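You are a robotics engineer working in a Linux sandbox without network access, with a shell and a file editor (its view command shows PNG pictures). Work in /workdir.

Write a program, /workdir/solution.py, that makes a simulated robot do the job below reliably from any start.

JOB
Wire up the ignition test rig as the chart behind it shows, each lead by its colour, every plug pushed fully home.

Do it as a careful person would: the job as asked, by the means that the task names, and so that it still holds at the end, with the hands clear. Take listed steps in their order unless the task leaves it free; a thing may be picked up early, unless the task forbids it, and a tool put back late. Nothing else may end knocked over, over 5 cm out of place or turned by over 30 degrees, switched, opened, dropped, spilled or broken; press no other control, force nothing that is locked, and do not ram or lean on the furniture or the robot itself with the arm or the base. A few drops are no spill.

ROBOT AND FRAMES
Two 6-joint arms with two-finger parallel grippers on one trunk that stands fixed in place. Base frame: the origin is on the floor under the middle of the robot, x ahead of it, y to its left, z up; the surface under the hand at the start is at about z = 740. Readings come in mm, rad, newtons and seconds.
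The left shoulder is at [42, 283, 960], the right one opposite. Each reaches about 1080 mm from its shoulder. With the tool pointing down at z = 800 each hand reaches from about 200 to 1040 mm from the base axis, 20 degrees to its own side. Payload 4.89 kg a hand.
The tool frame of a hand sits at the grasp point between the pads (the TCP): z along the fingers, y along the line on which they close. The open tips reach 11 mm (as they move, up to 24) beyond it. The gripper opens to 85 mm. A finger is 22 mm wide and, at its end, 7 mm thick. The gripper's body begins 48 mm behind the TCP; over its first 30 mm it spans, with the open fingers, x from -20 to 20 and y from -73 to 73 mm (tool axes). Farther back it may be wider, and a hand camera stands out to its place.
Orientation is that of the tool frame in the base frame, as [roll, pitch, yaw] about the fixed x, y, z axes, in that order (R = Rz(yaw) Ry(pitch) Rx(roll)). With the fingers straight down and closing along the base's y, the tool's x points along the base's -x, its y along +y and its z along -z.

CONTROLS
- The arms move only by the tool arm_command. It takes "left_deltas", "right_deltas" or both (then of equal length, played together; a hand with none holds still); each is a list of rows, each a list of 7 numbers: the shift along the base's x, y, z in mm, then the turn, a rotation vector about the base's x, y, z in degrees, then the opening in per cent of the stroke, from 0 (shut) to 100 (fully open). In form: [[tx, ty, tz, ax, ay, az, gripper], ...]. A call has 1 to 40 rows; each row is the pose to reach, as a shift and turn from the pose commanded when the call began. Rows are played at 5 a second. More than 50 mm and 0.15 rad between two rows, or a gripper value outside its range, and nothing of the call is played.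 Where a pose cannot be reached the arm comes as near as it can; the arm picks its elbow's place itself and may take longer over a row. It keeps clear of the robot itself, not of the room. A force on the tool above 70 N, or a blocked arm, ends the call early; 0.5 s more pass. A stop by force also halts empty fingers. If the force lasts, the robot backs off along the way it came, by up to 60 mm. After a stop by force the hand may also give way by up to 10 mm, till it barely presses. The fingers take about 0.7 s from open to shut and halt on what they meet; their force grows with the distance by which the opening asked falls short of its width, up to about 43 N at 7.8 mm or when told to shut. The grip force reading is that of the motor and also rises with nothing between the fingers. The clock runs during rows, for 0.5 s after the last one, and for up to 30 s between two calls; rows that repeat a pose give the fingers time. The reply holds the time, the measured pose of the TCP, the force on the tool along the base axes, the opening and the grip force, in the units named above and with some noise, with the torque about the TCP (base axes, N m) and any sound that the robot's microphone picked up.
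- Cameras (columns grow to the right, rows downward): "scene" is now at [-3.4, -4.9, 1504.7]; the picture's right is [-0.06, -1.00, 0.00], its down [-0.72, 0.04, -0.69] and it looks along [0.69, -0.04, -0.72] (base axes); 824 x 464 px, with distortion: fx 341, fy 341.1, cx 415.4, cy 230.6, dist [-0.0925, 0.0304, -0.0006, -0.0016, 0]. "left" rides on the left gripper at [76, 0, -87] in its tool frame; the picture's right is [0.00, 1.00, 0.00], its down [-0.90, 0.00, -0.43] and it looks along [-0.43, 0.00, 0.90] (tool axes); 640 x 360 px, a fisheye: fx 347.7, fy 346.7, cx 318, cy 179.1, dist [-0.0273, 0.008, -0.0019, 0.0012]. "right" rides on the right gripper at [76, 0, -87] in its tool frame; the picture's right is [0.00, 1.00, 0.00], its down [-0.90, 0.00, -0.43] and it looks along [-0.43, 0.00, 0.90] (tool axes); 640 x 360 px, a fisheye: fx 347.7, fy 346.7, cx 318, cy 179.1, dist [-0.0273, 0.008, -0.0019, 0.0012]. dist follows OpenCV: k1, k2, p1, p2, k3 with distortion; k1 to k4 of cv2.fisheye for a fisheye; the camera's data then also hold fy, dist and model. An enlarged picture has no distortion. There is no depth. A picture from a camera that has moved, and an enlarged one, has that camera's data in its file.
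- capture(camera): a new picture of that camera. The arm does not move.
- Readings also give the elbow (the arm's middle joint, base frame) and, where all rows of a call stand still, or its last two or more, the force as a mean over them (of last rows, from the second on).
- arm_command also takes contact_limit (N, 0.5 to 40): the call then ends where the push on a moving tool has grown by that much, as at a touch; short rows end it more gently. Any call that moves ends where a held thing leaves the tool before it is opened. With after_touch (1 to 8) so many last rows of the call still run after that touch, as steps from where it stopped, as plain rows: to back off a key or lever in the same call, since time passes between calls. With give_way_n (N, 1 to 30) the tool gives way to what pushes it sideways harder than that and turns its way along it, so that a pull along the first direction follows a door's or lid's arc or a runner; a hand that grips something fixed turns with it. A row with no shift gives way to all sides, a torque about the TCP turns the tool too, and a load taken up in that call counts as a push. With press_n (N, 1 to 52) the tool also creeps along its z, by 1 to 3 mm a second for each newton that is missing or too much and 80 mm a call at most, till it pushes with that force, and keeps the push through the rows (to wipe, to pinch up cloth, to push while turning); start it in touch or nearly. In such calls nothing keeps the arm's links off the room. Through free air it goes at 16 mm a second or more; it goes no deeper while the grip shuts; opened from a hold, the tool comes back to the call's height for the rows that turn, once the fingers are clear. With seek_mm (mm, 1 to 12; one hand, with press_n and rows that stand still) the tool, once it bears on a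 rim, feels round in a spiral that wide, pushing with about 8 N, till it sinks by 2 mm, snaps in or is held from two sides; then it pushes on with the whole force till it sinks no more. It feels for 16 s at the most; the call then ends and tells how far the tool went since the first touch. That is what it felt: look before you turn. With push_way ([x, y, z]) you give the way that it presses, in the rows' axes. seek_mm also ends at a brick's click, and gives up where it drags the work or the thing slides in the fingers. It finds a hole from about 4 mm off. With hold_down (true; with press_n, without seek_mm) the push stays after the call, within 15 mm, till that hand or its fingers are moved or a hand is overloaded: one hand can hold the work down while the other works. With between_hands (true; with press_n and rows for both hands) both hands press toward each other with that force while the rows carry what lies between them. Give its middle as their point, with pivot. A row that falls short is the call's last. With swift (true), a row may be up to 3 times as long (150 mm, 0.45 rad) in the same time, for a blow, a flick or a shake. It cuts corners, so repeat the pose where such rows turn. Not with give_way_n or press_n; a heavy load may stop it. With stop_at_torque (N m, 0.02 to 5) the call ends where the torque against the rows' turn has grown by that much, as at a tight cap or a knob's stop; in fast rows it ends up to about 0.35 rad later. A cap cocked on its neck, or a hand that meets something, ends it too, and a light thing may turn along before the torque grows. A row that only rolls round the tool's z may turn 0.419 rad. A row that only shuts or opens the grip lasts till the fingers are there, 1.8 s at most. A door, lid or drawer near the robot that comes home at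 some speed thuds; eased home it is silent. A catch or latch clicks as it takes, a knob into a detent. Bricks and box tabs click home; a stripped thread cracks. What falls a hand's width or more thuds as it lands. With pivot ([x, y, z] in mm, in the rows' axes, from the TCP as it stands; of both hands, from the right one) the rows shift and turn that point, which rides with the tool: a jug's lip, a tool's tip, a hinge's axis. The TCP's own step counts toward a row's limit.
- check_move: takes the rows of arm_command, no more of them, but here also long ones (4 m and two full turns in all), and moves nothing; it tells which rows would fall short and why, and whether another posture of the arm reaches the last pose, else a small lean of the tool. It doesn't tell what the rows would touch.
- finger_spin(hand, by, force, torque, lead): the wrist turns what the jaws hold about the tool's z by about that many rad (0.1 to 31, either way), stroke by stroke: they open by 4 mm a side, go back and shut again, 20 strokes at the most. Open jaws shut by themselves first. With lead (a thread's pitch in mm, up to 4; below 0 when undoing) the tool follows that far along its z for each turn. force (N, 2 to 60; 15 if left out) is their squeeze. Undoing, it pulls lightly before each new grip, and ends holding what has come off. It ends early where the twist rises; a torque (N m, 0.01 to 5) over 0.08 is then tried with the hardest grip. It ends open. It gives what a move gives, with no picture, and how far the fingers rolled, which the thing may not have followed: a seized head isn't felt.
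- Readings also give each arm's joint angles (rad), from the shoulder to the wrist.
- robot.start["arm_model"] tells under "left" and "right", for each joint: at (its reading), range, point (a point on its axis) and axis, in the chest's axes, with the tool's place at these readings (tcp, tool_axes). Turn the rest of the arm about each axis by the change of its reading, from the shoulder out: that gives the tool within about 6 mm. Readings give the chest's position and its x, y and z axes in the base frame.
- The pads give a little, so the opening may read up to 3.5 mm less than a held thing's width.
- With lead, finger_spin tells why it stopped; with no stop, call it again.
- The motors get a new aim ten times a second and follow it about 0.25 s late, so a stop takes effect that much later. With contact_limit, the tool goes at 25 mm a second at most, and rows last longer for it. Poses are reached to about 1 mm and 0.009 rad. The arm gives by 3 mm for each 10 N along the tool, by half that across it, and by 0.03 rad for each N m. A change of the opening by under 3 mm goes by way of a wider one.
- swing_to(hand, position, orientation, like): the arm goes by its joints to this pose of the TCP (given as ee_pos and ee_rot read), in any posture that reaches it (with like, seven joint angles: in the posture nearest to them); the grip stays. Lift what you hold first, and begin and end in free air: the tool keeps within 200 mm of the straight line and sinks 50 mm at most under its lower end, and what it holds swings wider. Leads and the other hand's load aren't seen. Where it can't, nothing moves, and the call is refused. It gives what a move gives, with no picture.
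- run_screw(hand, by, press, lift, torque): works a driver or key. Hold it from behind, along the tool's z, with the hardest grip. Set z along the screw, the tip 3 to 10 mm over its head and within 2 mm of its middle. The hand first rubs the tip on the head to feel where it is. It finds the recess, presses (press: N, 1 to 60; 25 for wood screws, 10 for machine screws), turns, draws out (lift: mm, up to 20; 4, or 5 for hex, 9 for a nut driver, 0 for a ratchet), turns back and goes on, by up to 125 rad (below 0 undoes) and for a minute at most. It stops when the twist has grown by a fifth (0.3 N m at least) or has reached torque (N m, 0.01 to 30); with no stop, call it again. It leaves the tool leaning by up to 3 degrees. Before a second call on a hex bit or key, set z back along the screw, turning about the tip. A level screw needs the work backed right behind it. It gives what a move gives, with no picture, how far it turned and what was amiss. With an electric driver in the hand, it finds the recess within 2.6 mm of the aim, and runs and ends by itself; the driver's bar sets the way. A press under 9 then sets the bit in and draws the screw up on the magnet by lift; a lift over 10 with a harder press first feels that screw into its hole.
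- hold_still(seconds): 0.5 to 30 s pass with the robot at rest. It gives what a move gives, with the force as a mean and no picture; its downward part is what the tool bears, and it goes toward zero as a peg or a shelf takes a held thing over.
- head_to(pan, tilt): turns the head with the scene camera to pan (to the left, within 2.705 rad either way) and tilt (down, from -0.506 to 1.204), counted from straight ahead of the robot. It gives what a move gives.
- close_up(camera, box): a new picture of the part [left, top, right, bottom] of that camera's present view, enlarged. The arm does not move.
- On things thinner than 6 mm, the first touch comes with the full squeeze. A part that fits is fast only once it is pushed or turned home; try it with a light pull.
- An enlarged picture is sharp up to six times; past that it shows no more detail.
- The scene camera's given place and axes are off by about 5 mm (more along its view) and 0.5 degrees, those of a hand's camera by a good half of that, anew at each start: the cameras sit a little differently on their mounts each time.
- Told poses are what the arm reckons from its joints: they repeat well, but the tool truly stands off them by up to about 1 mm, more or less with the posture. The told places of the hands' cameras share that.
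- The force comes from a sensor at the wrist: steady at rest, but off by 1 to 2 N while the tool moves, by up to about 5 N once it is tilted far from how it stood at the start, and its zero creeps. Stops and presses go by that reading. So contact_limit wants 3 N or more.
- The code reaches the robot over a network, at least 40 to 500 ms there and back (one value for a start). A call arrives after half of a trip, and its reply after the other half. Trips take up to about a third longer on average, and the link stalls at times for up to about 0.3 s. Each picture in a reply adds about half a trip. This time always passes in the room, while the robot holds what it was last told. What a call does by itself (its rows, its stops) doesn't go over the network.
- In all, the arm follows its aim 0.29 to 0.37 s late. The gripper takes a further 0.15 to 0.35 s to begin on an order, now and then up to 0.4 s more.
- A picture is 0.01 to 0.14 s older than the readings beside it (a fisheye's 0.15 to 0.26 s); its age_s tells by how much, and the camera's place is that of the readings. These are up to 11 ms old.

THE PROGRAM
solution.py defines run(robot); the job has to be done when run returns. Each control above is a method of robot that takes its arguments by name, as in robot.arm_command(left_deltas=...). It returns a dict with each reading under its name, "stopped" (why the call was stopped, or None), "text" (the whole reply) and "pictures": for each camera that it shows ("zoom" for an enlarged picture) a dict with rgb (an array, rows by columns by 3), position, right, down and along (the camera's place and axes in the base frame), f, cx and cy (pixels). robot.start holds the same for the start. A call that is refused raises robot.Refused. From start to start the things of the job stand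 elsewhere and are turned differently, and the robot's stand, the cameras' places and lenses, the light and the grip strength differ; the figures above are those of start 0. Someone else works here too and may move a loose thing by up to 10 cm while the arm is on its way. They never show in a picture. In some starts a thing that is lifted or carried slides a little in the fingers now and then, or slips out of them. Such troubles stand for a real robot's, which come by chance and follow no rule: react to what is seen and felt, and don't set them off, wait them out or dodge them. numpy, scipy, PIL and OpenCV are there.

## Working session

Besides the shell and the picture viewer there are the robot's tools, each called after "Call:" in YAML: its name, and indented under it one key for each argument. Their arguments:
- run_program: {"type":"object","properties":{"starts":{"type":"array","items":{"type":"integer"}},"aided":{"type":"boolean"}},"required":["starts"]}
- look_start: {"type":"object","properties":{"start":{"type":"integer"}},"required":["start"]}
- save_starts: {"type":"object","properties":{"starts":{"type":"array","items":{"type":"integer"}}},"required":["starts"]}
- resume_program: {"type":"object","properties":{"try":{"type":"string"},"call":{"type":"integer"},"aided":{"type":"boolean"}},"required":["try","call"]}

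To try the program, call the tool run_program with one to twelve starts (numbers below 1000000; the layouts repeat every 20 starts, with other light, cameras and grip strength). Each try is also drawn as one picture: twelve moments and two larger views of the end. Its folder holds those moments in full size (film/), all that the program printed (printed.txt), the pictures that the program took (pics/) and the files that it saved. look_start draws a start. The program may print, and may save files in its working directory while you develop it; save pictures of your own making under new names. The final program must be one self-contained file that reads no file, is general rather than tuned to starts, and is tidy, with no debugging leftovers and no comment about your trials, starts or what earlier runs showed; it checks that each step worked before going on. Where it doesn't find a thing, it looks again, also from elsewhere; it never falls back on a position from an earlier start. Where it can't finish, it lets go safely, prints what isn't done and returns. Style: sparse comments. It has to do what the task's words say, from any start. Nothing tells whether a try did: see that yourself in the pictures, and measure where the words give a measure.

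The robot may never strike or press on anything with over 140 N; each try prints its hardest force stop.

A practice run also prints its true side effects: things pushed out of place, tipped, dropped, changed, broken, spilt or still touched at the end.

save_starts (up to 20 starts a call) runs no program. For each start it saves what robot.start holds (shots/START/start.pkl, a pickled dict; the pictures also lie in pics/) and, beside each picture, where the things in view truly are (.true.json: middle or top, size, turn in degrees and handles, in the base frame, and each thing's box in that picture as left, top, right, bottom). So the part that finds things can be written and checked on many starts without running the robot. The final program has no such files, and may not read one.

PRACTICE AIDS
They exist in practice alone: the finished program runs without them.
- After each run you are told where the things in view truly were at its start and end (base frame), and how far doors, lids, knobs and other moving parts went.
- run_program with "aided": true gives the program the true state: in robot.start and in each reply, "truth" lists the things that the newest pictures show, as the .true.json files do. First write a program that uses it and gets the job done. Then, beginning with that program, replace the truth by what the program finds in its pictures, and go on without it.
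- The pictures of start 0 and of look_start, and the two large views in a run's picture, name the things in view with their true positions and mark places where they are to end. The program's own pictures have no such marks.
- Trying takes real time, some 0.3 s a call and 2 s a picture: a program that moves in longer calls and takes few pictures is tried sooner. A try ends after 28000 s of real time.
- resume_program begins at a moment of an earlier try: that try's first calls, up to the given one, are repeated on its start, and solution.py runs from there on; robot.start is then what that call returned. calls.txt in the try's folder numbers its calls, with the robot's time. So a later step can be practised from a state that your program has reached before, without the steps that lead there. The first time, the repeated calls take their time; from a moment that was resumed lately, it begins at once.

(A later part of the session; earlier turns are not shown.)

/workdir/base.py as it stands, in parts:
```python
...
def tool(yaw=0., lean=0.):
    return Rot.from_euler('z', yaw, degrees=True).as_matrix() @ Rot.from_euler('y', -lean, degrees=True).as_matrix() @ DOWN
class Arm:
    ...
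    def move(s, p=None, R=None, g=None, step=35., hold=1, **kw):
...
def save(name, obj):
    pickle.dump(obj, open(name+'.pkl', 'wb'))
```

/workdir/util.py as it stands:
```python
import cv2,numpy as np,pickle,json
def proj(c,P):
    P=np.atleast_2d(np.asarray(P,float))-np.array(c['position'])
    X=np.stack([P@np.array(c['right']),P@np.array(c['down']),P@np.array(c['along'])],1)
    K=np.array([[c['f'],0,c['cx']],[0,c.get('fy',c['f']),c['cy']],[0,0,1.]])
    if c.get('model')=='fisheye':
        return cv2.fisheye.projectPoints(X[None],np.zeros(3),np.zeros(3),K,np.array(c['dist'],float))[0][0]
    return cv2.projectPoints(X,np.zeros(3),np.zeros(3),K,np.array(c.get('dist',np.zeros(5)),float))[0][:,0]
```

Call:
run_program:
  starts: [0]
  aided: true

```text
start 0: the program ran to its end; ended at 12 s after 14 calls; force stops 0; side effects: none; picture: runs/002_start0/film.png
truly, at the start (base frame, mm): red lead middle [639.0, 76.0, 744.0]; red plug middle [729.0, 153.0, 746.0], turned -65.0 degrees; red plug middle [756.0, 103.0, 746.0], turned -63.0 degrees; blue lead middle [628.0, 307.0, 743.0]; blue plug middle [746.0, 274.0, 746.0], turned -125.0 degrees; blue plug middle [714.0, 228.0, 746.0], turned -125.0 degrees; green lead middle [596.0, 46.0, 743.0]; green plug middle [714.0, 28.0, 747.0], turned -112.0 degrees; green plug middle [692.0, -24.0, 746.0], turned -112.0 degrees; yellow lead middle [637.0, -291.0, 743.0]; yellow plug middle [732.0, -220.0, 746.0], turned -67.0 degrees; yellow plug middle [754.0, -271.0, 746.0], turned -67.0 degrees; white lead middle [637.0, -109.0, 743.0]; white plug middle [754.0, -90.0, 746.0], turned -94.0 degrees; white plug middle [750.0, -145.0, 746.0], turned -94.0 degrees; black grommet middle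 [625.0, 393.0, 760.0], turned 90.0 degrees
truly, at the end (base frame, mm): red lead middle [639.0, 76.0, 744.0]; red plug middle [729.0, 153.0, 746.0], turned -65.0 degrees; red plug middle [756.0, 103.0, 746.0], turned -63.0 degrees; blue lead middle [628.0, 307.0, 743.0]; blue plug middle [746.0, 274.0, 746.0], turned -125.0 degrees; blue plug middle [714.0, 228.0, 746.0], turned -125.0 degrees; green lead middle [596.0, 46.0, 743.0]; green plug middle [714.0, 28.0, 747.0], turned -112.0 degrees; green plug middle [692.0, -24.0, 746.0], turned -112.0 degrees; yellow lead middle [637.0, -291.0, 743.0]; yellow plug middle [732.0, -220.0, 746.0], turned -67.0 degrees; yellow plug middle [754.0, -271.0, 746.0], turned -67.0 degrees; white lead middle [637.0, -109.0, 743.0]; white plug middle [754.0, -90.0, 746.0], turned -94.0 degrees; white plug middle [750.0, -145.0, 746.0], turned -94.0 degrees; black grommet middle [625.0, 393.0, 760.0], turned 90.0 degrees
w': -112.0, 'tilt': 90, 'foot_top_z': [740.0, 753.0]}, {'name': 'yellow lead', 'centre': [637.0, -291.0, 743.0], 'corners': [[572.0, -284.0, 742.0], [592.0, -343.0, 742.0], [730.0, -282.0, 746.0], [708.0, -230.0, 746.0]], 'top_z': 746.0}, {'name': 'yellow plug', 'centre': [732.0, -220.0, 746.0], 'size': [13.0, 13.0, 54.0], 'yaw': -67.0, 'tilt': 90, 'foot_top_z': [740.0, 753.0]}, {'name': 'yellow plug', 'centre': [754.0, -271.0, 746.0], 'size': [13.0, 13.0, 54.0], 'yaw': -67.0, 'tilt': 90, 'foot_top_z': [740.0, 753.0]}, {'name': 'white lead', 'centre': [637.0, -109.0, 743.0], 'corners': [[572.0, -130.0, 742.0], [723.0, -143.0, 746.0], [727.0, -88.0, 746.0], [579.0, -75.0, 742.0]], 'top_z': 746.0}, {'name': 'white plug', 'centre': [754.0, -90.0, 746.0], 'size': [13.0, 13.0, 54.0], 'yaw': -94.0, 'tilt': 90, 'foot_top_z':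 [740.0, 753.0]}, {'name': 'white plug', 'centre': [750.0, -145.0, 746.0], 'size': [13.0, 13.0, 54.0], 'yaw': -94.0, 'tilt': 90, 'foot_top_z': [740.0, 753.0]}, {'name': 'black grommet', 'centre': [625.0, 393.0, 760.0], 'size': [16.0, 16.0, 20.0], 'yaw': 90.0, 'tilt': 0, 'foot_top_z': [750.0, 770.0]}]
4.53 times; it has an f, cx and cy of its own
{'position': array([  -3.4,   -4.9, 1504.7]), 'right': array([-0.0595, -0.9982,  0.    ]), 'down': array([-0.7212,  0.043 , -0.6913]), 'along': array([ 0.6901, -0.0411, -0.7225]), 'f': 1543.3, 'cx': 482.5, 'cy': 370.0, 'age_s': 0.043} (460, 824, 3)
time_s: 3.0
left_ee_pos: [700.3, 129.4, 899.7]
left_ee_rot: [-3.141, 0.0, 3.141]
left_wrist_force: [-0.3, 0.2, -0.1]
left_wrist_torque: [-0.03, -0.06, 0.0]
left_grip_width: 85.1
left_grasp_force: 0.0
left_joint angles: [0.234, 0.593, 0.0, 1.429, 2.021, 1.571, 0.234]
left_elbow: [288.9, 358.0, 1312.0]
right_ee_pos: [503.9, -245.3, 1129.6]
right_ee_rot: [-3.141, 0.0, 3.141]
right_wrist_force: [-0.4, -0.6, 0.8]
right_wrist_torque: [0.09, -0.06, 0.0]
right_grip_width: 85.1
right_grasp_force: 0.1
right_joint angles: [0.091, -0.08, 0.0, 1.681, 1.602, 1.571, 0.091]
right_elbow: [26.1, -415.9, 1384.1]
left joints allow a turn about the tool's z of: [3.142, -2.793]
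chest position: [0.1, -0.1, 959.8]
chest axes: [[1.0, -0.0001, 0.0], [0.0001, 1.0, 0.0], [0.0, 0.0, 1.0]]
head pan, tilt: [-0.059, 0.808] dict_keys([])
taken
{'position': array([664.2, 130.2, 896.5]), 'right': array([9.e-04, 1.e+00, 2.e-04]), 'down': array([ 0.9028, -0.001 ,  0.4301]), 'along': array([ 4.301e-01, -2.000e-04, -9.028e-01]), 'f': 623.9, 'cx': 315.1, 'cy': 317.9, 'age_s': 0.183} (640, 640, 3)
```

```bash
cd /workdir; ls -R runs/002_start0; cat runs/002_start0/calls.txt; head -c 600 runs/002_start0/printed.txt
```

```text
runs/002_start0:
calls.txt
film
film.png
pics
printed.txt
solution.py

runs/002_start0/film:
00_0s.png
01_0s.png
02_5s.png
03_5s.png
04_5s.png
05_5s.png
06_12s.png
07_12s.png
08_12s.png
09_12s.png
10_12s.png
11_12s.png

runs/002_start0/pics:
000_left.json
000_left.png
000_right.json
000_right.png
000_scene.json
000_scene.png
001_zoom.json
001_zoom.png
002_zoom.json
002_zoom.png
003_zoom.json
003_zoom.png
005_left.json
005_left.png
007_left.json
007_left.png
008_zoom.json
008_zoom.png
011_left.json
011_left.png
012_zoom.json
012_zoom.png
014_left.json
014_left.png
1 0.1 s close_up
2 0.3 s close_up
3 0.5 s close_up
4 3.0 s arm_command
5 3.1 s capture
6 4.7 s arm_command
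7 4.8 s capture
8 5.1 s close_up
9 7.1 s arm_command
10 7.2 s capture
11 7.4 s close_up
12 9.1 s arm_command
13 9.2 s capture
14 11.9 s arm_command
[{'name': 'red lead', 'centre': [639.0, 76.0, 744.0], 'corners': [[575.0, 78.0, 745.0], [604.0, 20.0, 742.0], [732.0, 91.0, 746.0], [705.0, 142.0, 746.0]], 'top_z': 746.0}, {'name': 'red plug', 'centre': [729.0, 153.0, 746.0], 'size': [13.0, 13.0, 54.0], 'yaw': -65.0, 'tilt': 90, 'foot_top_z': [739.0, 754.0]}, {'name': 'red plug', 'centre': [756.0, 103.0, 746.0], 'size': [13.0, 13.0, 54.0], 'yaw': -63.0, 'tilt': 90, 'foot_top_z': [740.0, 753.0]}, {'name': 'blue lead', 'centre': [628.0, 307.0, 743.0], 'corners': [[557.0, 303.0, 742.0], [692.0, 244.0, 746.0], [724.0, 289.0, 746.0], [581.0, 354.0
```

View /workdir/runs/002_start0/pics/001_zoom.png

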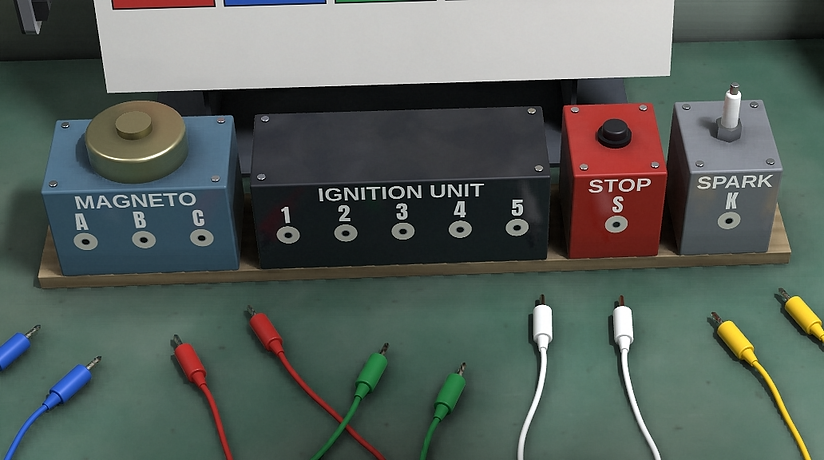

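View /workdir/runs/002_start0/pics/002_zoom.png

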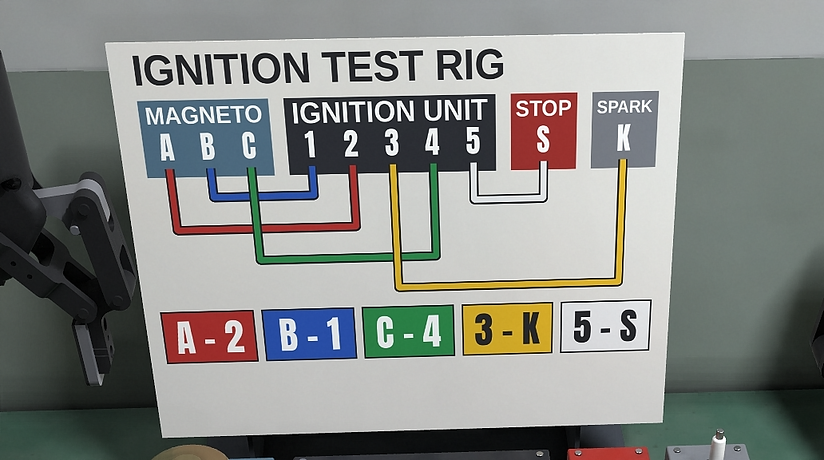

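View /workdir/runs/002_start0/pics/003_zoom.png

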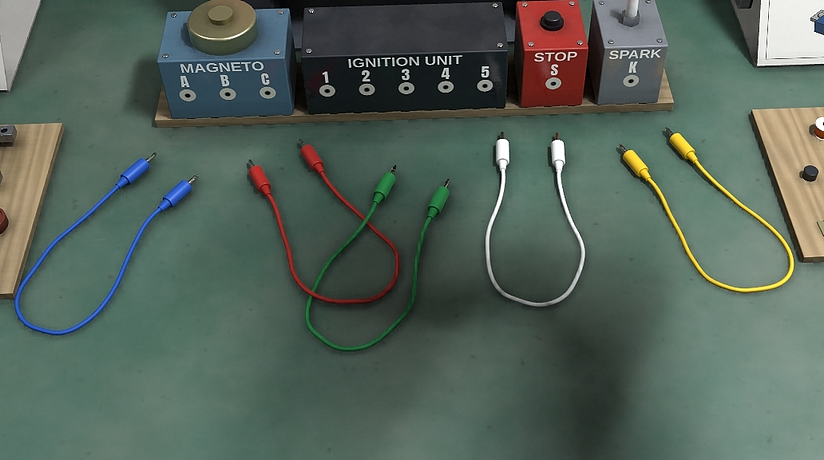

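```bash
cd /workdir/runs/002_start0/pics; python3 -c "
import cv2,numpy as np
a=[cv2.imread(f'{n}_left.png') for n in ['005','007','011','014']]
cv2.imwrite('/workdir/pics/a.png',np.vstack([np.hstack(a[:2]),np.hstack(a[2:])]))
a=[cv2.imread(f'{n}_zoom.png') for n in ['008','012']]
cv2.imwrite('/workdir/pics/b.png',np.hstack(a))
"; cat 008_zoom.json 012_zoom.json
```

```text
{"position": [664.2, 130.2, 896.5], "right": [0.0009, 1.0, 0.0002], "down": [0.9028, -0.001, 0.4301], "along": [0.4301, -0.0002, -0.9028], "f": 623.9, "cx": 315.1, "cy": 317.9, "age_s": 0.183}{"position": [630.9, 30.6, 866.9], "right": [0.0008, 1.0, 0.002], "down": [0.5687, -0.0021, 0.8226], "along": [0.8226, 0.0005, -0.5687], "f": 592.9, "cx": 315.0, "cy": 440.9, "age_s": 0.173}
```

View /workdir/pics/a.png

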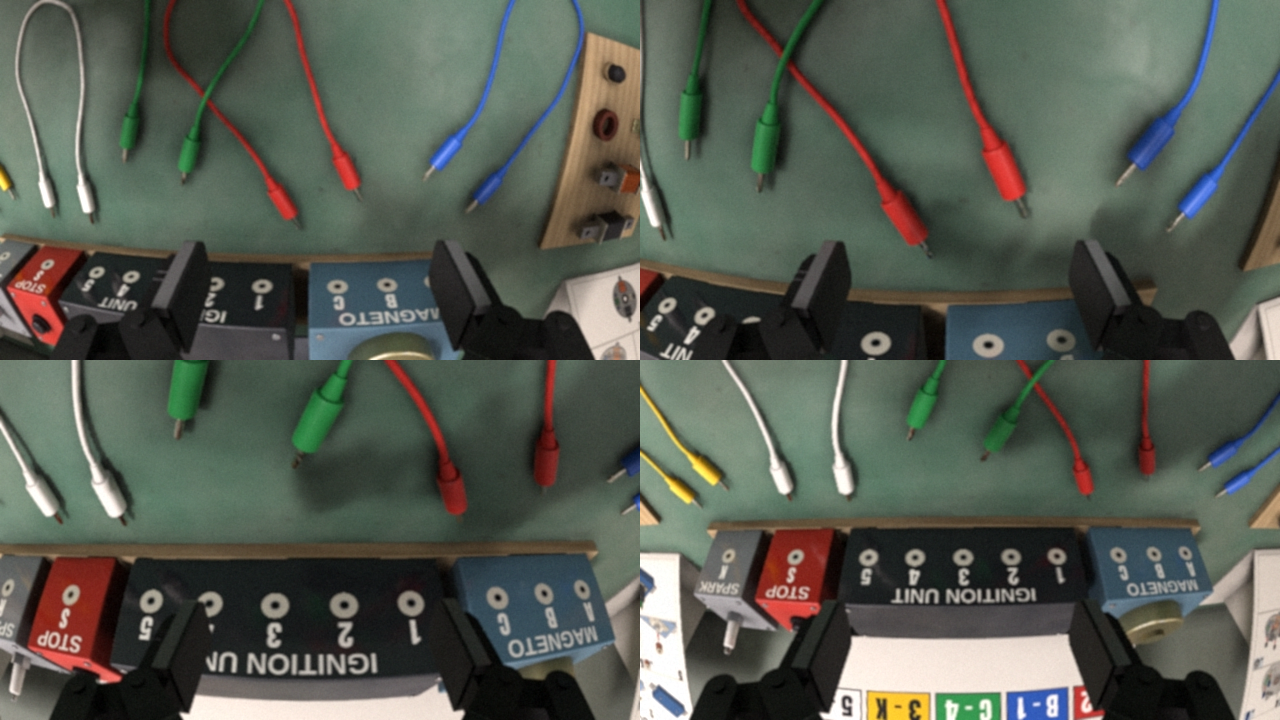

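View /workdir/pics/b.png

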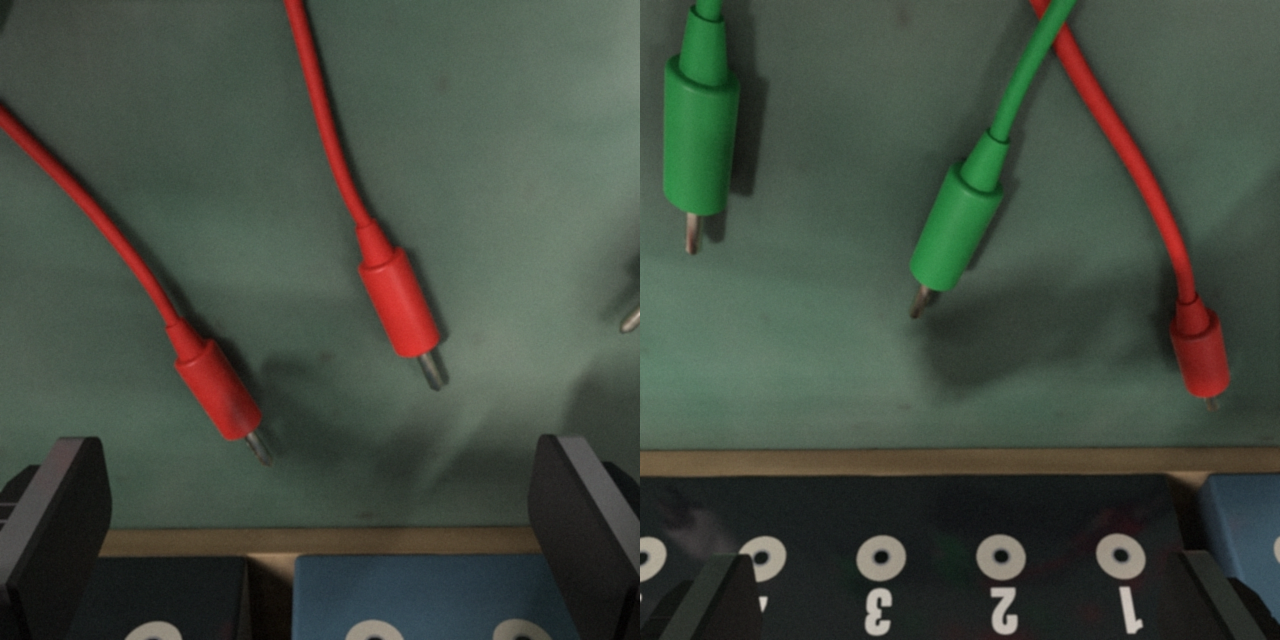

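```bash
cd /workdir; cat >> util.py <<'E'
def load(p):
    c=json.load(open(p+'.json')); c['rgb']=cv2.imread(p+'.png')[...,::-1].copy()
    for k in ('position','right','down','along'): c[k]=np.array(c[k])
    return c
def rays(c,uv):
    uv=np.atleast_2d(np.array(uv,float))
    K=np.array([[c['f'],0,c['cx']],[0,c.get('fy',c['f']),c['cy']],[0,0,1.]])
    if c.get('model')=='fisheye': n=cv2.fisheye.undistortPoints(uv[None],K,np.array(c['dist'],float))[0]
    else: n=cv2.undistortPoints(uv[:,None],K,np.array(c.get('dist',np.zeros(5)),float))[:,0]
    d=n[:,:1]*c['right']+n[:,1:]*c['down']+c['along']
    return d/np.linalg.norm(d,axis=1,keepdims=True)
def tri(obs):
    A=np.zeros((3,3));b=np.zeros(3)
    for c,uv in obs:
        d=rays(c,uv)[0];M=np.eye(3)-np.outer(d,d);A+=M;b+=M@c['position']
    p=np.linalg.solve(A,b)
    return p.round(1),[np.round(proj(c,p)[0]-uv,1) for c,uv in obs]
def onplane(c,uv,p0,n):
    d=rays(c,uv);t=((np.array(p0)-c['position'])@np.array(n,float))/(d@np.array(n,float))
    return c['position']+d*t[:,None]
E
python3 -c "
from util import *
P='runs/002_start0/pics/'
a=load(P+'005_left');b=load(P+'007_left');c=load(P+'011_left');d=load(P+'014_left');z=load(P+'012_zoom');s=load(P+'001_zoom');ch=load(P+'002_zoom')
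print('1',tri([(a,(261,287)),(b,(236,343)),(c,(410,243)),(d,(417,196)),(z,(481,556))]))
print('3',tri([(c,(275,246)),(d,(323,197)),(z,(241,557)),(a,(169,281))]))
print('C',tri([(a,(337,287)),(b,(348,345)),(c,(496,237)),(d,(478,195))]))
print('S',tri([(c,(71,234)),(d,(159,195))]))
X=803
print(onplane(s,[(86,241),(144,239),(202,237),(288,235),(345,233),(402,231),(459,229),(517,227),(617,224),(729,221)],[X,0,0],[1,0,0]).round(1))
print('top front',onplane(s,[(252,185),(549,176),(258,268),(546,260),(42,192),(242,186),(568,173),(665,171),(690,171),(784,169)],[X,0,0],[1,0,0]).round(1))
print('top back',onplane(s,[(254,114),(541,107),(614,140),(136,155),(730,135)],[0,0,815],[0,0,1]).round(1))
print('chart',tri([(ch,(257,362)),(d,(448,330))]),tri([(ch,(558,352)),(d,(228,331))]))
for x in (880,900,920): print(onplane(ch,[(106,42),(685,33),(163,437),(663,421)],[x,0,0],[1,0,0]).round(0))
z8=load(P+'008_zoom')
print(onplane(z8,[(366,222),(382,260),(418,350),(437,389),(360,267),(404,251),(175,322),(196,353),(243,429),(268,464)],[0,0,746.5],[0,0,1]).round(1))
"
```

```text
1 (array([815. ,  85.3, 785.5]), [array([0.8, 0.3]), array([-2.3,  2.3]), array([ 0.8, -0.7]), array([ 0.9, -0.5]), array([-2. , -2.4])])
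3 (array([813.8,   5.4, 787. ]), [array([-0.5, -0.5]), array([ 1.3, -0. ]), array([-2.2, -0.1]), array([-0. ,  0.4])])
C (array([815.9, 145. , 784. ]), [array([0.1, 0.7]), array([-1.6,  2.2]), array([ 0.4, -0.9]), array([ 0.7, -1.3])])
S (array([ 808.3, -138. ,  789.4]), [array([-0.1, -0.1]), array([0. , 0.1])])
[[ 803.   218.1  804.6]
 [ 803.   178.9  804.4]
 [ 803.   139.5  804.1]
 [ 803.    80.9  802.9]
 [ 803.    41.8  802.7]
 [ 803.     2.6  802.5]
 [ 803.   -36.7  802.2]
 [ 803.   -76.8  802. ]
 [ 803.  -146.4  801.1]
 [ 803.  -224.9  799.8]]
top front [[ 803.   100.7  848. ]
 [ 803.   -97.7  846.1]
 [ 803.   104.5  773.5]
 [ 803.   -97.9  770.1]
 [ 803.   238.8  848.8]
 [ 803.   107.4  847.5]
 [ 803.  -110.4  848. ]
 [ 803.  -176.   846.6]
 [ 803.  -193.1  845.8]
 [ 803.  -257.2  844.4]]
top back [[ 925.4  108.1  815. ]
 [ 921.3 -103.3  815. ]
 [ 879.  -152.5  815. ]
 [ 882.1  190.1  815. ]
 [ 879.8 -237.   815. ]]
chart (array([948.3, 136.9, 886.2]), [array([-8.7,  6.2]), array([-6.5,  4.1])]) (array([ 982.9, -111.6,  871.4]), [array([-4.6, -1.9]), array([-3.2, -1.3])])
[[ 880.  183. 1167.]
 [ 880. -177. 1165.]
 [ 880.  200.  872.]
 [ 880. -189.  870.]]
[[ 900.  188. 1160.]
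 [ 900. -180. 1157.]
 [ 900.  205.  857.]
 [ 900. -193.  856.]]
[[ 920.  192. 1152.]
 [ 920. -184. 1149.]
 [ 920.  209.  843.]
 [ 920. -197.  841.]]
[[709.3 142.8 746.5]
 [719.3 147.2 746.5]
 [745.4 158.2 746.5]
 [757.9 164.5 746.5]
 [721.2 141.7 746.5]
 [716.9 152.7 746.5]
 [736.8  92.7 746.5]
 [746.3  97.6 746.5]
 [771.5 109.2 746.5]
 [784.2 116.  746.5]]
```

```bash
cd /workdir; cat base.py > solution.py; cat >> solution.py <<'E'
def run(robot):
    L, R = Arm(robot,'left'), Arm(robot,'right')
    data=[]
    def shot(a, box):
        r = robot.close_up(camera=a.side, box=box); c=r['pictures']['zoom']
        print(r['text'][-200:], c['rgb'].shape, c['f'], c['cx'], c['cy'], [k for k in r if k!='text'][:5])
        data.append((a.side,a.mp.copy(),a.mR.copy(),c))
    R.move([520,-430,1080], tool()); L.move([520,430,1080], tool())
    robot.capture(camera='scene')
    for a,s in ((L,1),(R,-1)):
        y0=5+s*90
        for (dx,dy,z,yaw,lean) in [(-90,0,900,0,30),(-90,70,900,-30,30),(-90,-70,900,30,30),(-50,0,880,0,10),(-70,0,840,0,40),(-70,60,850,0,25),(-70,-60,850,0,25)]:
            a.move([815+dx,y0+dy,z], tool(yaw,lean), hold=2)
            shot(a,[140,0,500,360])
        a.move([740,y0,900],tool())
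        shot(a,[0,0,640,360])
        shot(a,[200,200,440,360])
        a.move([520,430*s,1080], tool())
    save('cal',data)
    a=L
    a.move([720,190,800],tool(),g=0,hold=5)
    shot(a,[200,120,440,360])
    a.move([720,190,772])
    r=a.move([720,190,755],step=1,contact_limit=4); print(r['text'])
    a.move([720,190,800],g=30,hold=3)
    d=np.array([np.cos(np.radians(25)),np.sin(np.radians(25)),0])
    p=np.array([729,153,746.5])-d*4
    a.move(p+[0,0,50],tool(25,0))
    shot(a,[200,120,440,360])
    a.move(p+[0,0,19],step=10)
    shot(a,[200,120,440,360])
    r=a.move(g=0,hold=5); print(r['text'])
    shot(a,[200,120,440,360])
    a.move(p+[0,0,60],step=10)
    shot(a,[200,120,440,360])
    r=a.move([765,225,805],tool(),step=15,hold=2); print(r['text'])
    shot(a,[200,120,440,360])
    robot.close_up(camera='scene', box=[290,150,490,290])
    save('cal',data)
E
```

```text
(no output)
```

Call:
run_program:
  starts: [0]
  aided: true

```text
start 0: the program ran to its end; ended at 75 s after 55 calls; force stops 0; side effects: red lead a is still touched; picture: runs/003_start0/film.png
truly, at the start (base frame, mm): red lead middle [639.0, 76.0, 744.0]; red plug middle [729.0, 153.0, 746.0], turned -65.0 degrees; red plug middle [756.0, 103.0, 746.0], turned -63.0 degrees; blue lead middle [628.0, 307.0, 743.0]; blue plug middle [746.0, 274.0, 746.0], turned -125.0 degrees; blue plug middle [714.0, 228.0, 746.0], turned -125.0 degrees; green lead middle [596.0, 46.0, 743.0]; green plug middle [714.0, 28.0, 747.0], turned -112.0 degrees; green plug middle [692.0, -24.0, 746.0], turned -112.0 degrees; yellow lead middle [637.0, -291.0, 743.0]; yellow plug middle [732.0, -220.0, 746.0], turned -67.0 degrees; yellow plug middle [754.0, -271.0, 746.0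], turned -67.0 degrees; white lead middle [637.0, -109.0, 743.0]; white plug middle [754.0, -90.0, 746.0], turned -94.0 degrees; white plug middle [750.0, -145.0, 746.0], turned -94.0 degrees; black grommet middle [625.0, 393.0, 760.0], turned 90.0 degrees
truly, at the end (base frame, mm): red lead middle [661.0, 133.0, 755.0]; red plug middle [769.0, 226.0, 786.0], turned -90.0 degrees; red plug middle [762.0, 99.0, 746.0], turned -56.0 degrees; blue lead middle [628.0, 307.0, 743.0]; blue plug middle [746.0, 274.0, 746.0], turned -125.0 degrees; blue plug middle [714.0, 228.0, 746.0], turned -125.0 degrees; green lead middle [596.0, 49.0, 743.0]; green plug middle [713.0, 31.0, 747.0], turned -118.0 degrees; green plug middle [692.0, -24.0, 746.0], turned -112.0 degrees; yellow lead middle [637.0, -291.0, 743.0]; yellow plug middle [732.0, -220.0, 746.0], turned -67.0 degrees; yellow plug middle [754.0, -271.0, 746.0], turned -67.0 degrees; white lead middle [637.0, -109.0, 743.0]; white plug middle [754.0, -90.0, 746.0], turned -94.0 degrees; white plug middle [750.0, -145.0, 746.0], turned -94.0 degrees; brown oil seal middle [675.0, 397.0, 755.0], turned 90.0 degrees
40, 640, 3) 792.7 314.0 149.1 ['stopped', '2.28 times; it has an f, cx and cy of its own', 'truth', 'pictures']
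2.28 times; it has an f, cx and cy of its own (640, 640, 3) 792.7 314.0 149.1 ['stopped', '2.28 times; it has an f, cx and cy of its own', 'truth', 'pictures']
time_s: 69.9
left_ee_pos: [725.0, 151.8, 765.9]
left_ee_rot: [3.138, 0.0, -2.703]
left_wrist_force: [0.3, 0.4, 0.6]
left_mean force: [0.15, 0.51, 0.61]
left_wrist_torque: [-0.03, 0.03, 0.0]
left_grip_width: 12.9
left_grasp_force: 42.6
left_joint angles: [0.195, 0.794, 0.0, 1.468, 2.26, 1.573, 0.635]
left_elbow: [356.0, 354.1, 1258.1]
right_ee_pos: [520.0, -429.4, 1079.5]
right_ee_rot: [3.141, 0.002, -3.141]
right_wrist_force: [0.3, -0.2, 0.5]
right_mean force: [0.09, -0.32, 0.42]
right_wrist_torque: [0.03, 0.02, 0.01]
right_grip_width: 85.1
right_grasp_force: 0.0
right_joint angles: [-0.316, -0.112, 0.0, 1.84, 1.73, 1.571, -0.316]
right_elbow: [17.1, -399.1, 1382.1]
left joints allow a turn about the tool's z of: [3.665, -2.443]
chest position: [0.1, -0.1, 959.8]
chest axes: [[1.0, 0.0, 0.0], [0.0, 1.0, 0.0], [0.0, 0.0, 1.0]]
head pan, tilt: [-0.059, 0.808]
2.28 times; it has an f, cx and cy of its own (640, 640, 3) 792.7 314.0 149.1 ['stopped', '2.28 times; it has an f, cx and cy of its own', 'truth', 'pictures']
2.28 times; it has an f, cx and cy of its own (640, 640, 3) 792.7 314.0 149.1 ['stopped', '2.28 times; it has an f, cx and cy of its own', 'truth', 'pictures']
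time_s: 74.7
left_ee_pos: [765.4, 225.5, 805.0]
left_ee_rot: [3.14, -0.003, 3.139]
left_wrist_force: [0.1, 0.1, 0.1]
left_mean force: [0.16, 0.33, -0.09]
left_wrist_torque: [-0.03, -0.03, -0.01]
left_grip_width: 12.9
left_grasp_force: 42.5
left_joint angles: [0.086, 0.766, 0.0, 1.396, 2.161, 1.571, 0.082]
left_elbow: [352.9, 388.0, 1266.0]
right_ee_pos: [520.1, -429.4, 1079.5]
right_ee_rot: [3.141, 0.002, -3.141]
right_wrist_force: [-0.1, -0.1, 0.0]
right_mean force: [-0.14, -0.4, 0.36]
right_wrist_torque: [0.02, -0.02, 0.01]
right_grip_width: 85.1
right_grasp_force: 0.0
right_joint angles: [-0.316, -0.112, 0.0, 1.84, 1.73, 1.571, -0.316]
right_elbow: [17.1, -399.1, 1382.1]
left joints allow a turn about the tool's z of: [3.142, -2.967]
chest position: [0.1, -0.1, 959.8]
chest axes: [[1.0, 0.0, 0.0], [0.0, 1.0, 0.0], [0.0, 0.0, 1.0]]
head pan, tilt: [-0.059, 0.808]
2.28 times; it has an f, cx and cy of its own (640, 640, 3) 792.7 314.0 149.1 ['stopped', '2.28 times; it has an f, cx and cy of its own', 'truth', 'pictures']
```

```bash
cd /workdir; ls runs; ls runs/003*/ runs/003*/pics | grep -v json; grep -v -E "^right_|chest|head|elbow" runs/003*/printed.txt
```

```text
002_start0
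003_start0
runs/003_start0/:
cal.pkl
calls.txt
film
film.png
pics
printed.txt
solution.py

runs/003_start0/pics:
000_left.png
000_right.png
000_scene.png
003_scene.png
005_zoom.png
008_zoom.png
010_zoom.png
013_zoom.png
015_zoom.png
017_zoom.png
020_zoom.png
022_zoom.png
023_zoom.png
027_zoom.png
030_zoom.png
032_zoom.png
035_zoom.png
037_zoom.png
039_zoom.png
042_zoom.png
044_zoom.png
045_zoom.png
049_zoom.png
056_zoom.png
058_zoom.png
060_zoom.png
063_zoom.png
065_zoom.png
066_zoom.png
1.41 times; it has an f, cx and cy of its own (640, 640, 3) 490.9 315.4 317.8 ['stopped', '1.41 times; it has an f, cx and cy of its own', 'truth', 'pictures']
1.41 times; it has an f, cx and cy of its own (640, 640, 3) 490.9 315.4 317.8 ['stopped', '1.41 times; it has an f, cx and cy of its own', 'truth', 'pictures']
1.41 times; it has an f, cx and cy of its own (640, 640, 3) 490.9 315.4 317.8 ['stopped', '1.41 times; it has an f, cx and cy of its own', 'truth', 'pictures']
1.41 times; it has an f, cx and cy of its own (640, 640, 3) 490.9 315.4 317.8 ['stopped', '1.41 times; it has an f, cx and cy of its own', 'truth', 'pictures']
1.41 times; it has an f, cx and cy of its own (640, 640, 3) 490.9 315.4 317.8 ['stopped', '1.41 times; it has an f, cx and cy of its own', 'truth', 'pictures']
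1.41 times; it has an f, cx and cy of its own (640, 640, 3) 490.9 315.4 317.8 ['stopped', '1.41 times; it has an f, cx and cy of its own', 'truth', 'pictures']
1.41 times; it has an f, cx and cy of its own (640, 640, 3) 490.9 315.4 317.8 ['stopped', '1.41 times; it has an f, cx and cy of its own', 'truth', 'pictures']
0.56 times; it has an f, cx and cy of its own (640, 640, 3) 195.9 315.3 318.6 ['stopped', '0.56 times; it has an f, cx and cy of its own', 'truth', 'pictures']
2.28 times; it has an f, cx and cy of its own (640, 640, 3) 792.7 314.0 53.7 ['stopped', '2.28 times; it has an f, cx and cy of its own', 'truth', 'pictures']
1.41 times; it has an f, cx and cy of its own (640, 640, 3) 490.9 315.4 317.8 ['stopped', '1.41 times; it has an f, cx and cy of its own', 'truth', 'pictures']
1.41 times; it has an f, cx and cy of its own (640, 640, 3) 490.9 315.4 317.8 ['stopped', '1.41 times; it has an f, cx and cy of its own', 'truth', 'pictures']
1.41 times; it has an f, cx and cy of its own (640, 640, 3) 490.9 315.4 317.8 ['stopped', '1.41 times; it has an f, cx and cy of its own', 'truth', 'pictures']
1.41 times; it has an f, cx and cy of its own (640, 640, 3) 490.9 315.4 317.8 ['stopped', '1.41 times; it has an f, cx and cy of its own', 'truth', 'pictures']
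1.41 times; it has an f, cx and cy of its own (640, 640, 3) 490.9 315.4 317.8 ['stopped', '1.41 times; it has an f, cx and cy of its own', 'truth', 'pictures']
1.41 times; it has an f, cx and cy of its own (640, 640, 3) 490.9 315.4 317.8 ['stopped', '1.41 times; it has an f, cx and cy of its own', 'truth', 'pictures']
1.41 times; it has an f, cx and cy of its own (640, 640, 3) 490.9 315.4 317.8 ['stopped', '1.41 times; it has an f, cx and cy of its own', 'truth', 'pictures']
0.56 times; it has an f, cx and cy of its own (640, 640, 3) 195.9 315.3 318.6 ['stopped', '0.56 times; it has an f, cx and cy of its own', 'truth', 'pictures']
2.28 times; it has an f, cx and cy of its own (640, 640, 3) 792.7 314.0 53.7 ['stopped', '2.28 times; it has an f, cx and cy of its own', 'truth', 'pictures']
2.28 times; it has an f, cx and cy of its own (640, 640, 3) 792.7 314.0 149.1 ['stopped', '2.28 times; it has an f, cx and cy of its own', 'truth', 'pictures']
stopped stopped in row 11 (left hand): the force on the tool changed by as much as was asked; the commanded pose now lies on the row's line, as far along as the tool got
time_s: 61.8
left_ee_pos: [720.1, 189.7, 764.0]
left_ee_rot: [3.14, 0.0, -3.14]
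left_wrist_force: [0.1, 0.5, 0.8]
left_wrist_torque: [-0.08, 0.01, 0.01]
left_grip_width: 0.0
left_grasp_force: 34.1
left_joint angles: [0.143, 0.763, 0.0, 1.536, 2.299, 1.573, 0.145]
left joints allow a turn about the tool's z of: [3.142, -2.793]
stopped in row 11 (left hand): the force on the tool changed by as much as was asked; the commanded pose now lies on the row's line, as far along as the tool got
2.28 times; it has an f, cx and cy of its own (640, 640, 3) 792.7 314.0 149.1 ['stopped', '2.28 times; it has an f, cx and cy of its own', 'truth', 'pictures']
2.28 times; it has an f, cx and cy of its own (640, 640, 3) 792.7 314.0 149.1 ['stopped', '2.28 times; it has an f, cx and cy of its own', 'truth', 'pictures']
time_s: 69.9
left_ee_pos: [725.0, 151.8, 765.9]
left_ee_rot: [3.138, 0.0, -2.703]
left_wrist_force: [0.3, 0.4, 0.6]
left_mean force: [0.15, 0.51, 0.61]
left_wrist_torque: [-0.03, 0.03, 0.0]
left_grip_width: 12.9
left_grasp_force: 42.6
left_joint angles: [0.195, 0.794, 0.0, 1.468, 2.26, 1.573, 0.635]
left joints allow a turn about the tool's z of: [3.665, -2.443]
2.28 times; it has an f, cx and cy of its own (640, 640, 3) 792.7 314.0 149.1 ['stopped', '2.28 times; it has an f, cx and cy of its own', 'truth', 'pictures']
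2.28 times; it has an f, cx and cy of its own (640, 640, 3) 792.7 314.0 149.1 ['stopped', '2.28 times; it has an f, cx and cy of its own', 'truth', 'pictures']
time_s: 74.7
left_ee_pos: [765.4, 225.5, 805.0]
left_ee_rot: [3.14, -0.003, 3.139]
left_wrist_force: [0.1, 0.1, 0.1]
left_mean force: [0.16, 0.33, -0.09]
left_wrist_torque: [-0.03, -0.03, -0.01]
left_grip_width: 12.9
left_grasp_force: 42.5
left_joint angles: [0.086, 0.766, 0.0, 1.396, 2.161, 1.571, 0.082]
left joints allow a turn about the tool's z of: [3.142, -2.967]
2.28 times; it has an f, cx and cy of its own (640, 640, 3) 792.7 314.0 149.1 ['stopped', '2.28 times; it has an f, cx and cy of its own', 'truth', 'pictures']
```

```bash
cd /workdir; cat > mont.py <<'E'
import sys,cv2,numpy as np
def mont(files,out,cols=3,w=500):
    ims=[cv2.imread(f) if isinstance(f,str) else f for f in files]
    ims=[cv2.resize(i,(w,int(i.shape[0]*w/i.shape[1])),interpolation=cv2.INTER_AREA) for i in ims]
    h=max(i.shape[0] for i in ims)
    ims=[np.pad(i,((0,h-i.shape[0]),(0,0),(0,0))) for i in ims]
    for i,f in zip(ims,files):
        if isinstance(f,str): cv2.putText(i,f.split('/')[-1][:-4],(3,14),0,0.5,(0,255,255),1)
    while len(ims)%cols: ims.append(np.zeros_like(ims[0]))
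    cv2.imwrite(out,np.vstack([np.hstack(ims[k:k+cols]) for k in range(0,len(ims),cols)]))
if __name__=='__main__':
    mont(sys.argv[3:],'/workdir/pics/a.png',int(sys.argv[1]),int(sys.argv[2]))
E
cd runs/003_start0/pics; python3 ../../../mont.py 3 520 049_zoom.png 056_zoom.png 058_zoom.png 060_zoom.png 065_zoom.png 066_zoom.png; cp /workdir/pics/a.png /workdir/pics/b.png;  python3 ../../../mont.py 4 380 003_scene.png 005_zoom.png 008_zoom.png 010_zoom.png 013_zoom.png 015_zoom.png 017_zoom.png 022_zoom.png
```

```text
(no output)
```

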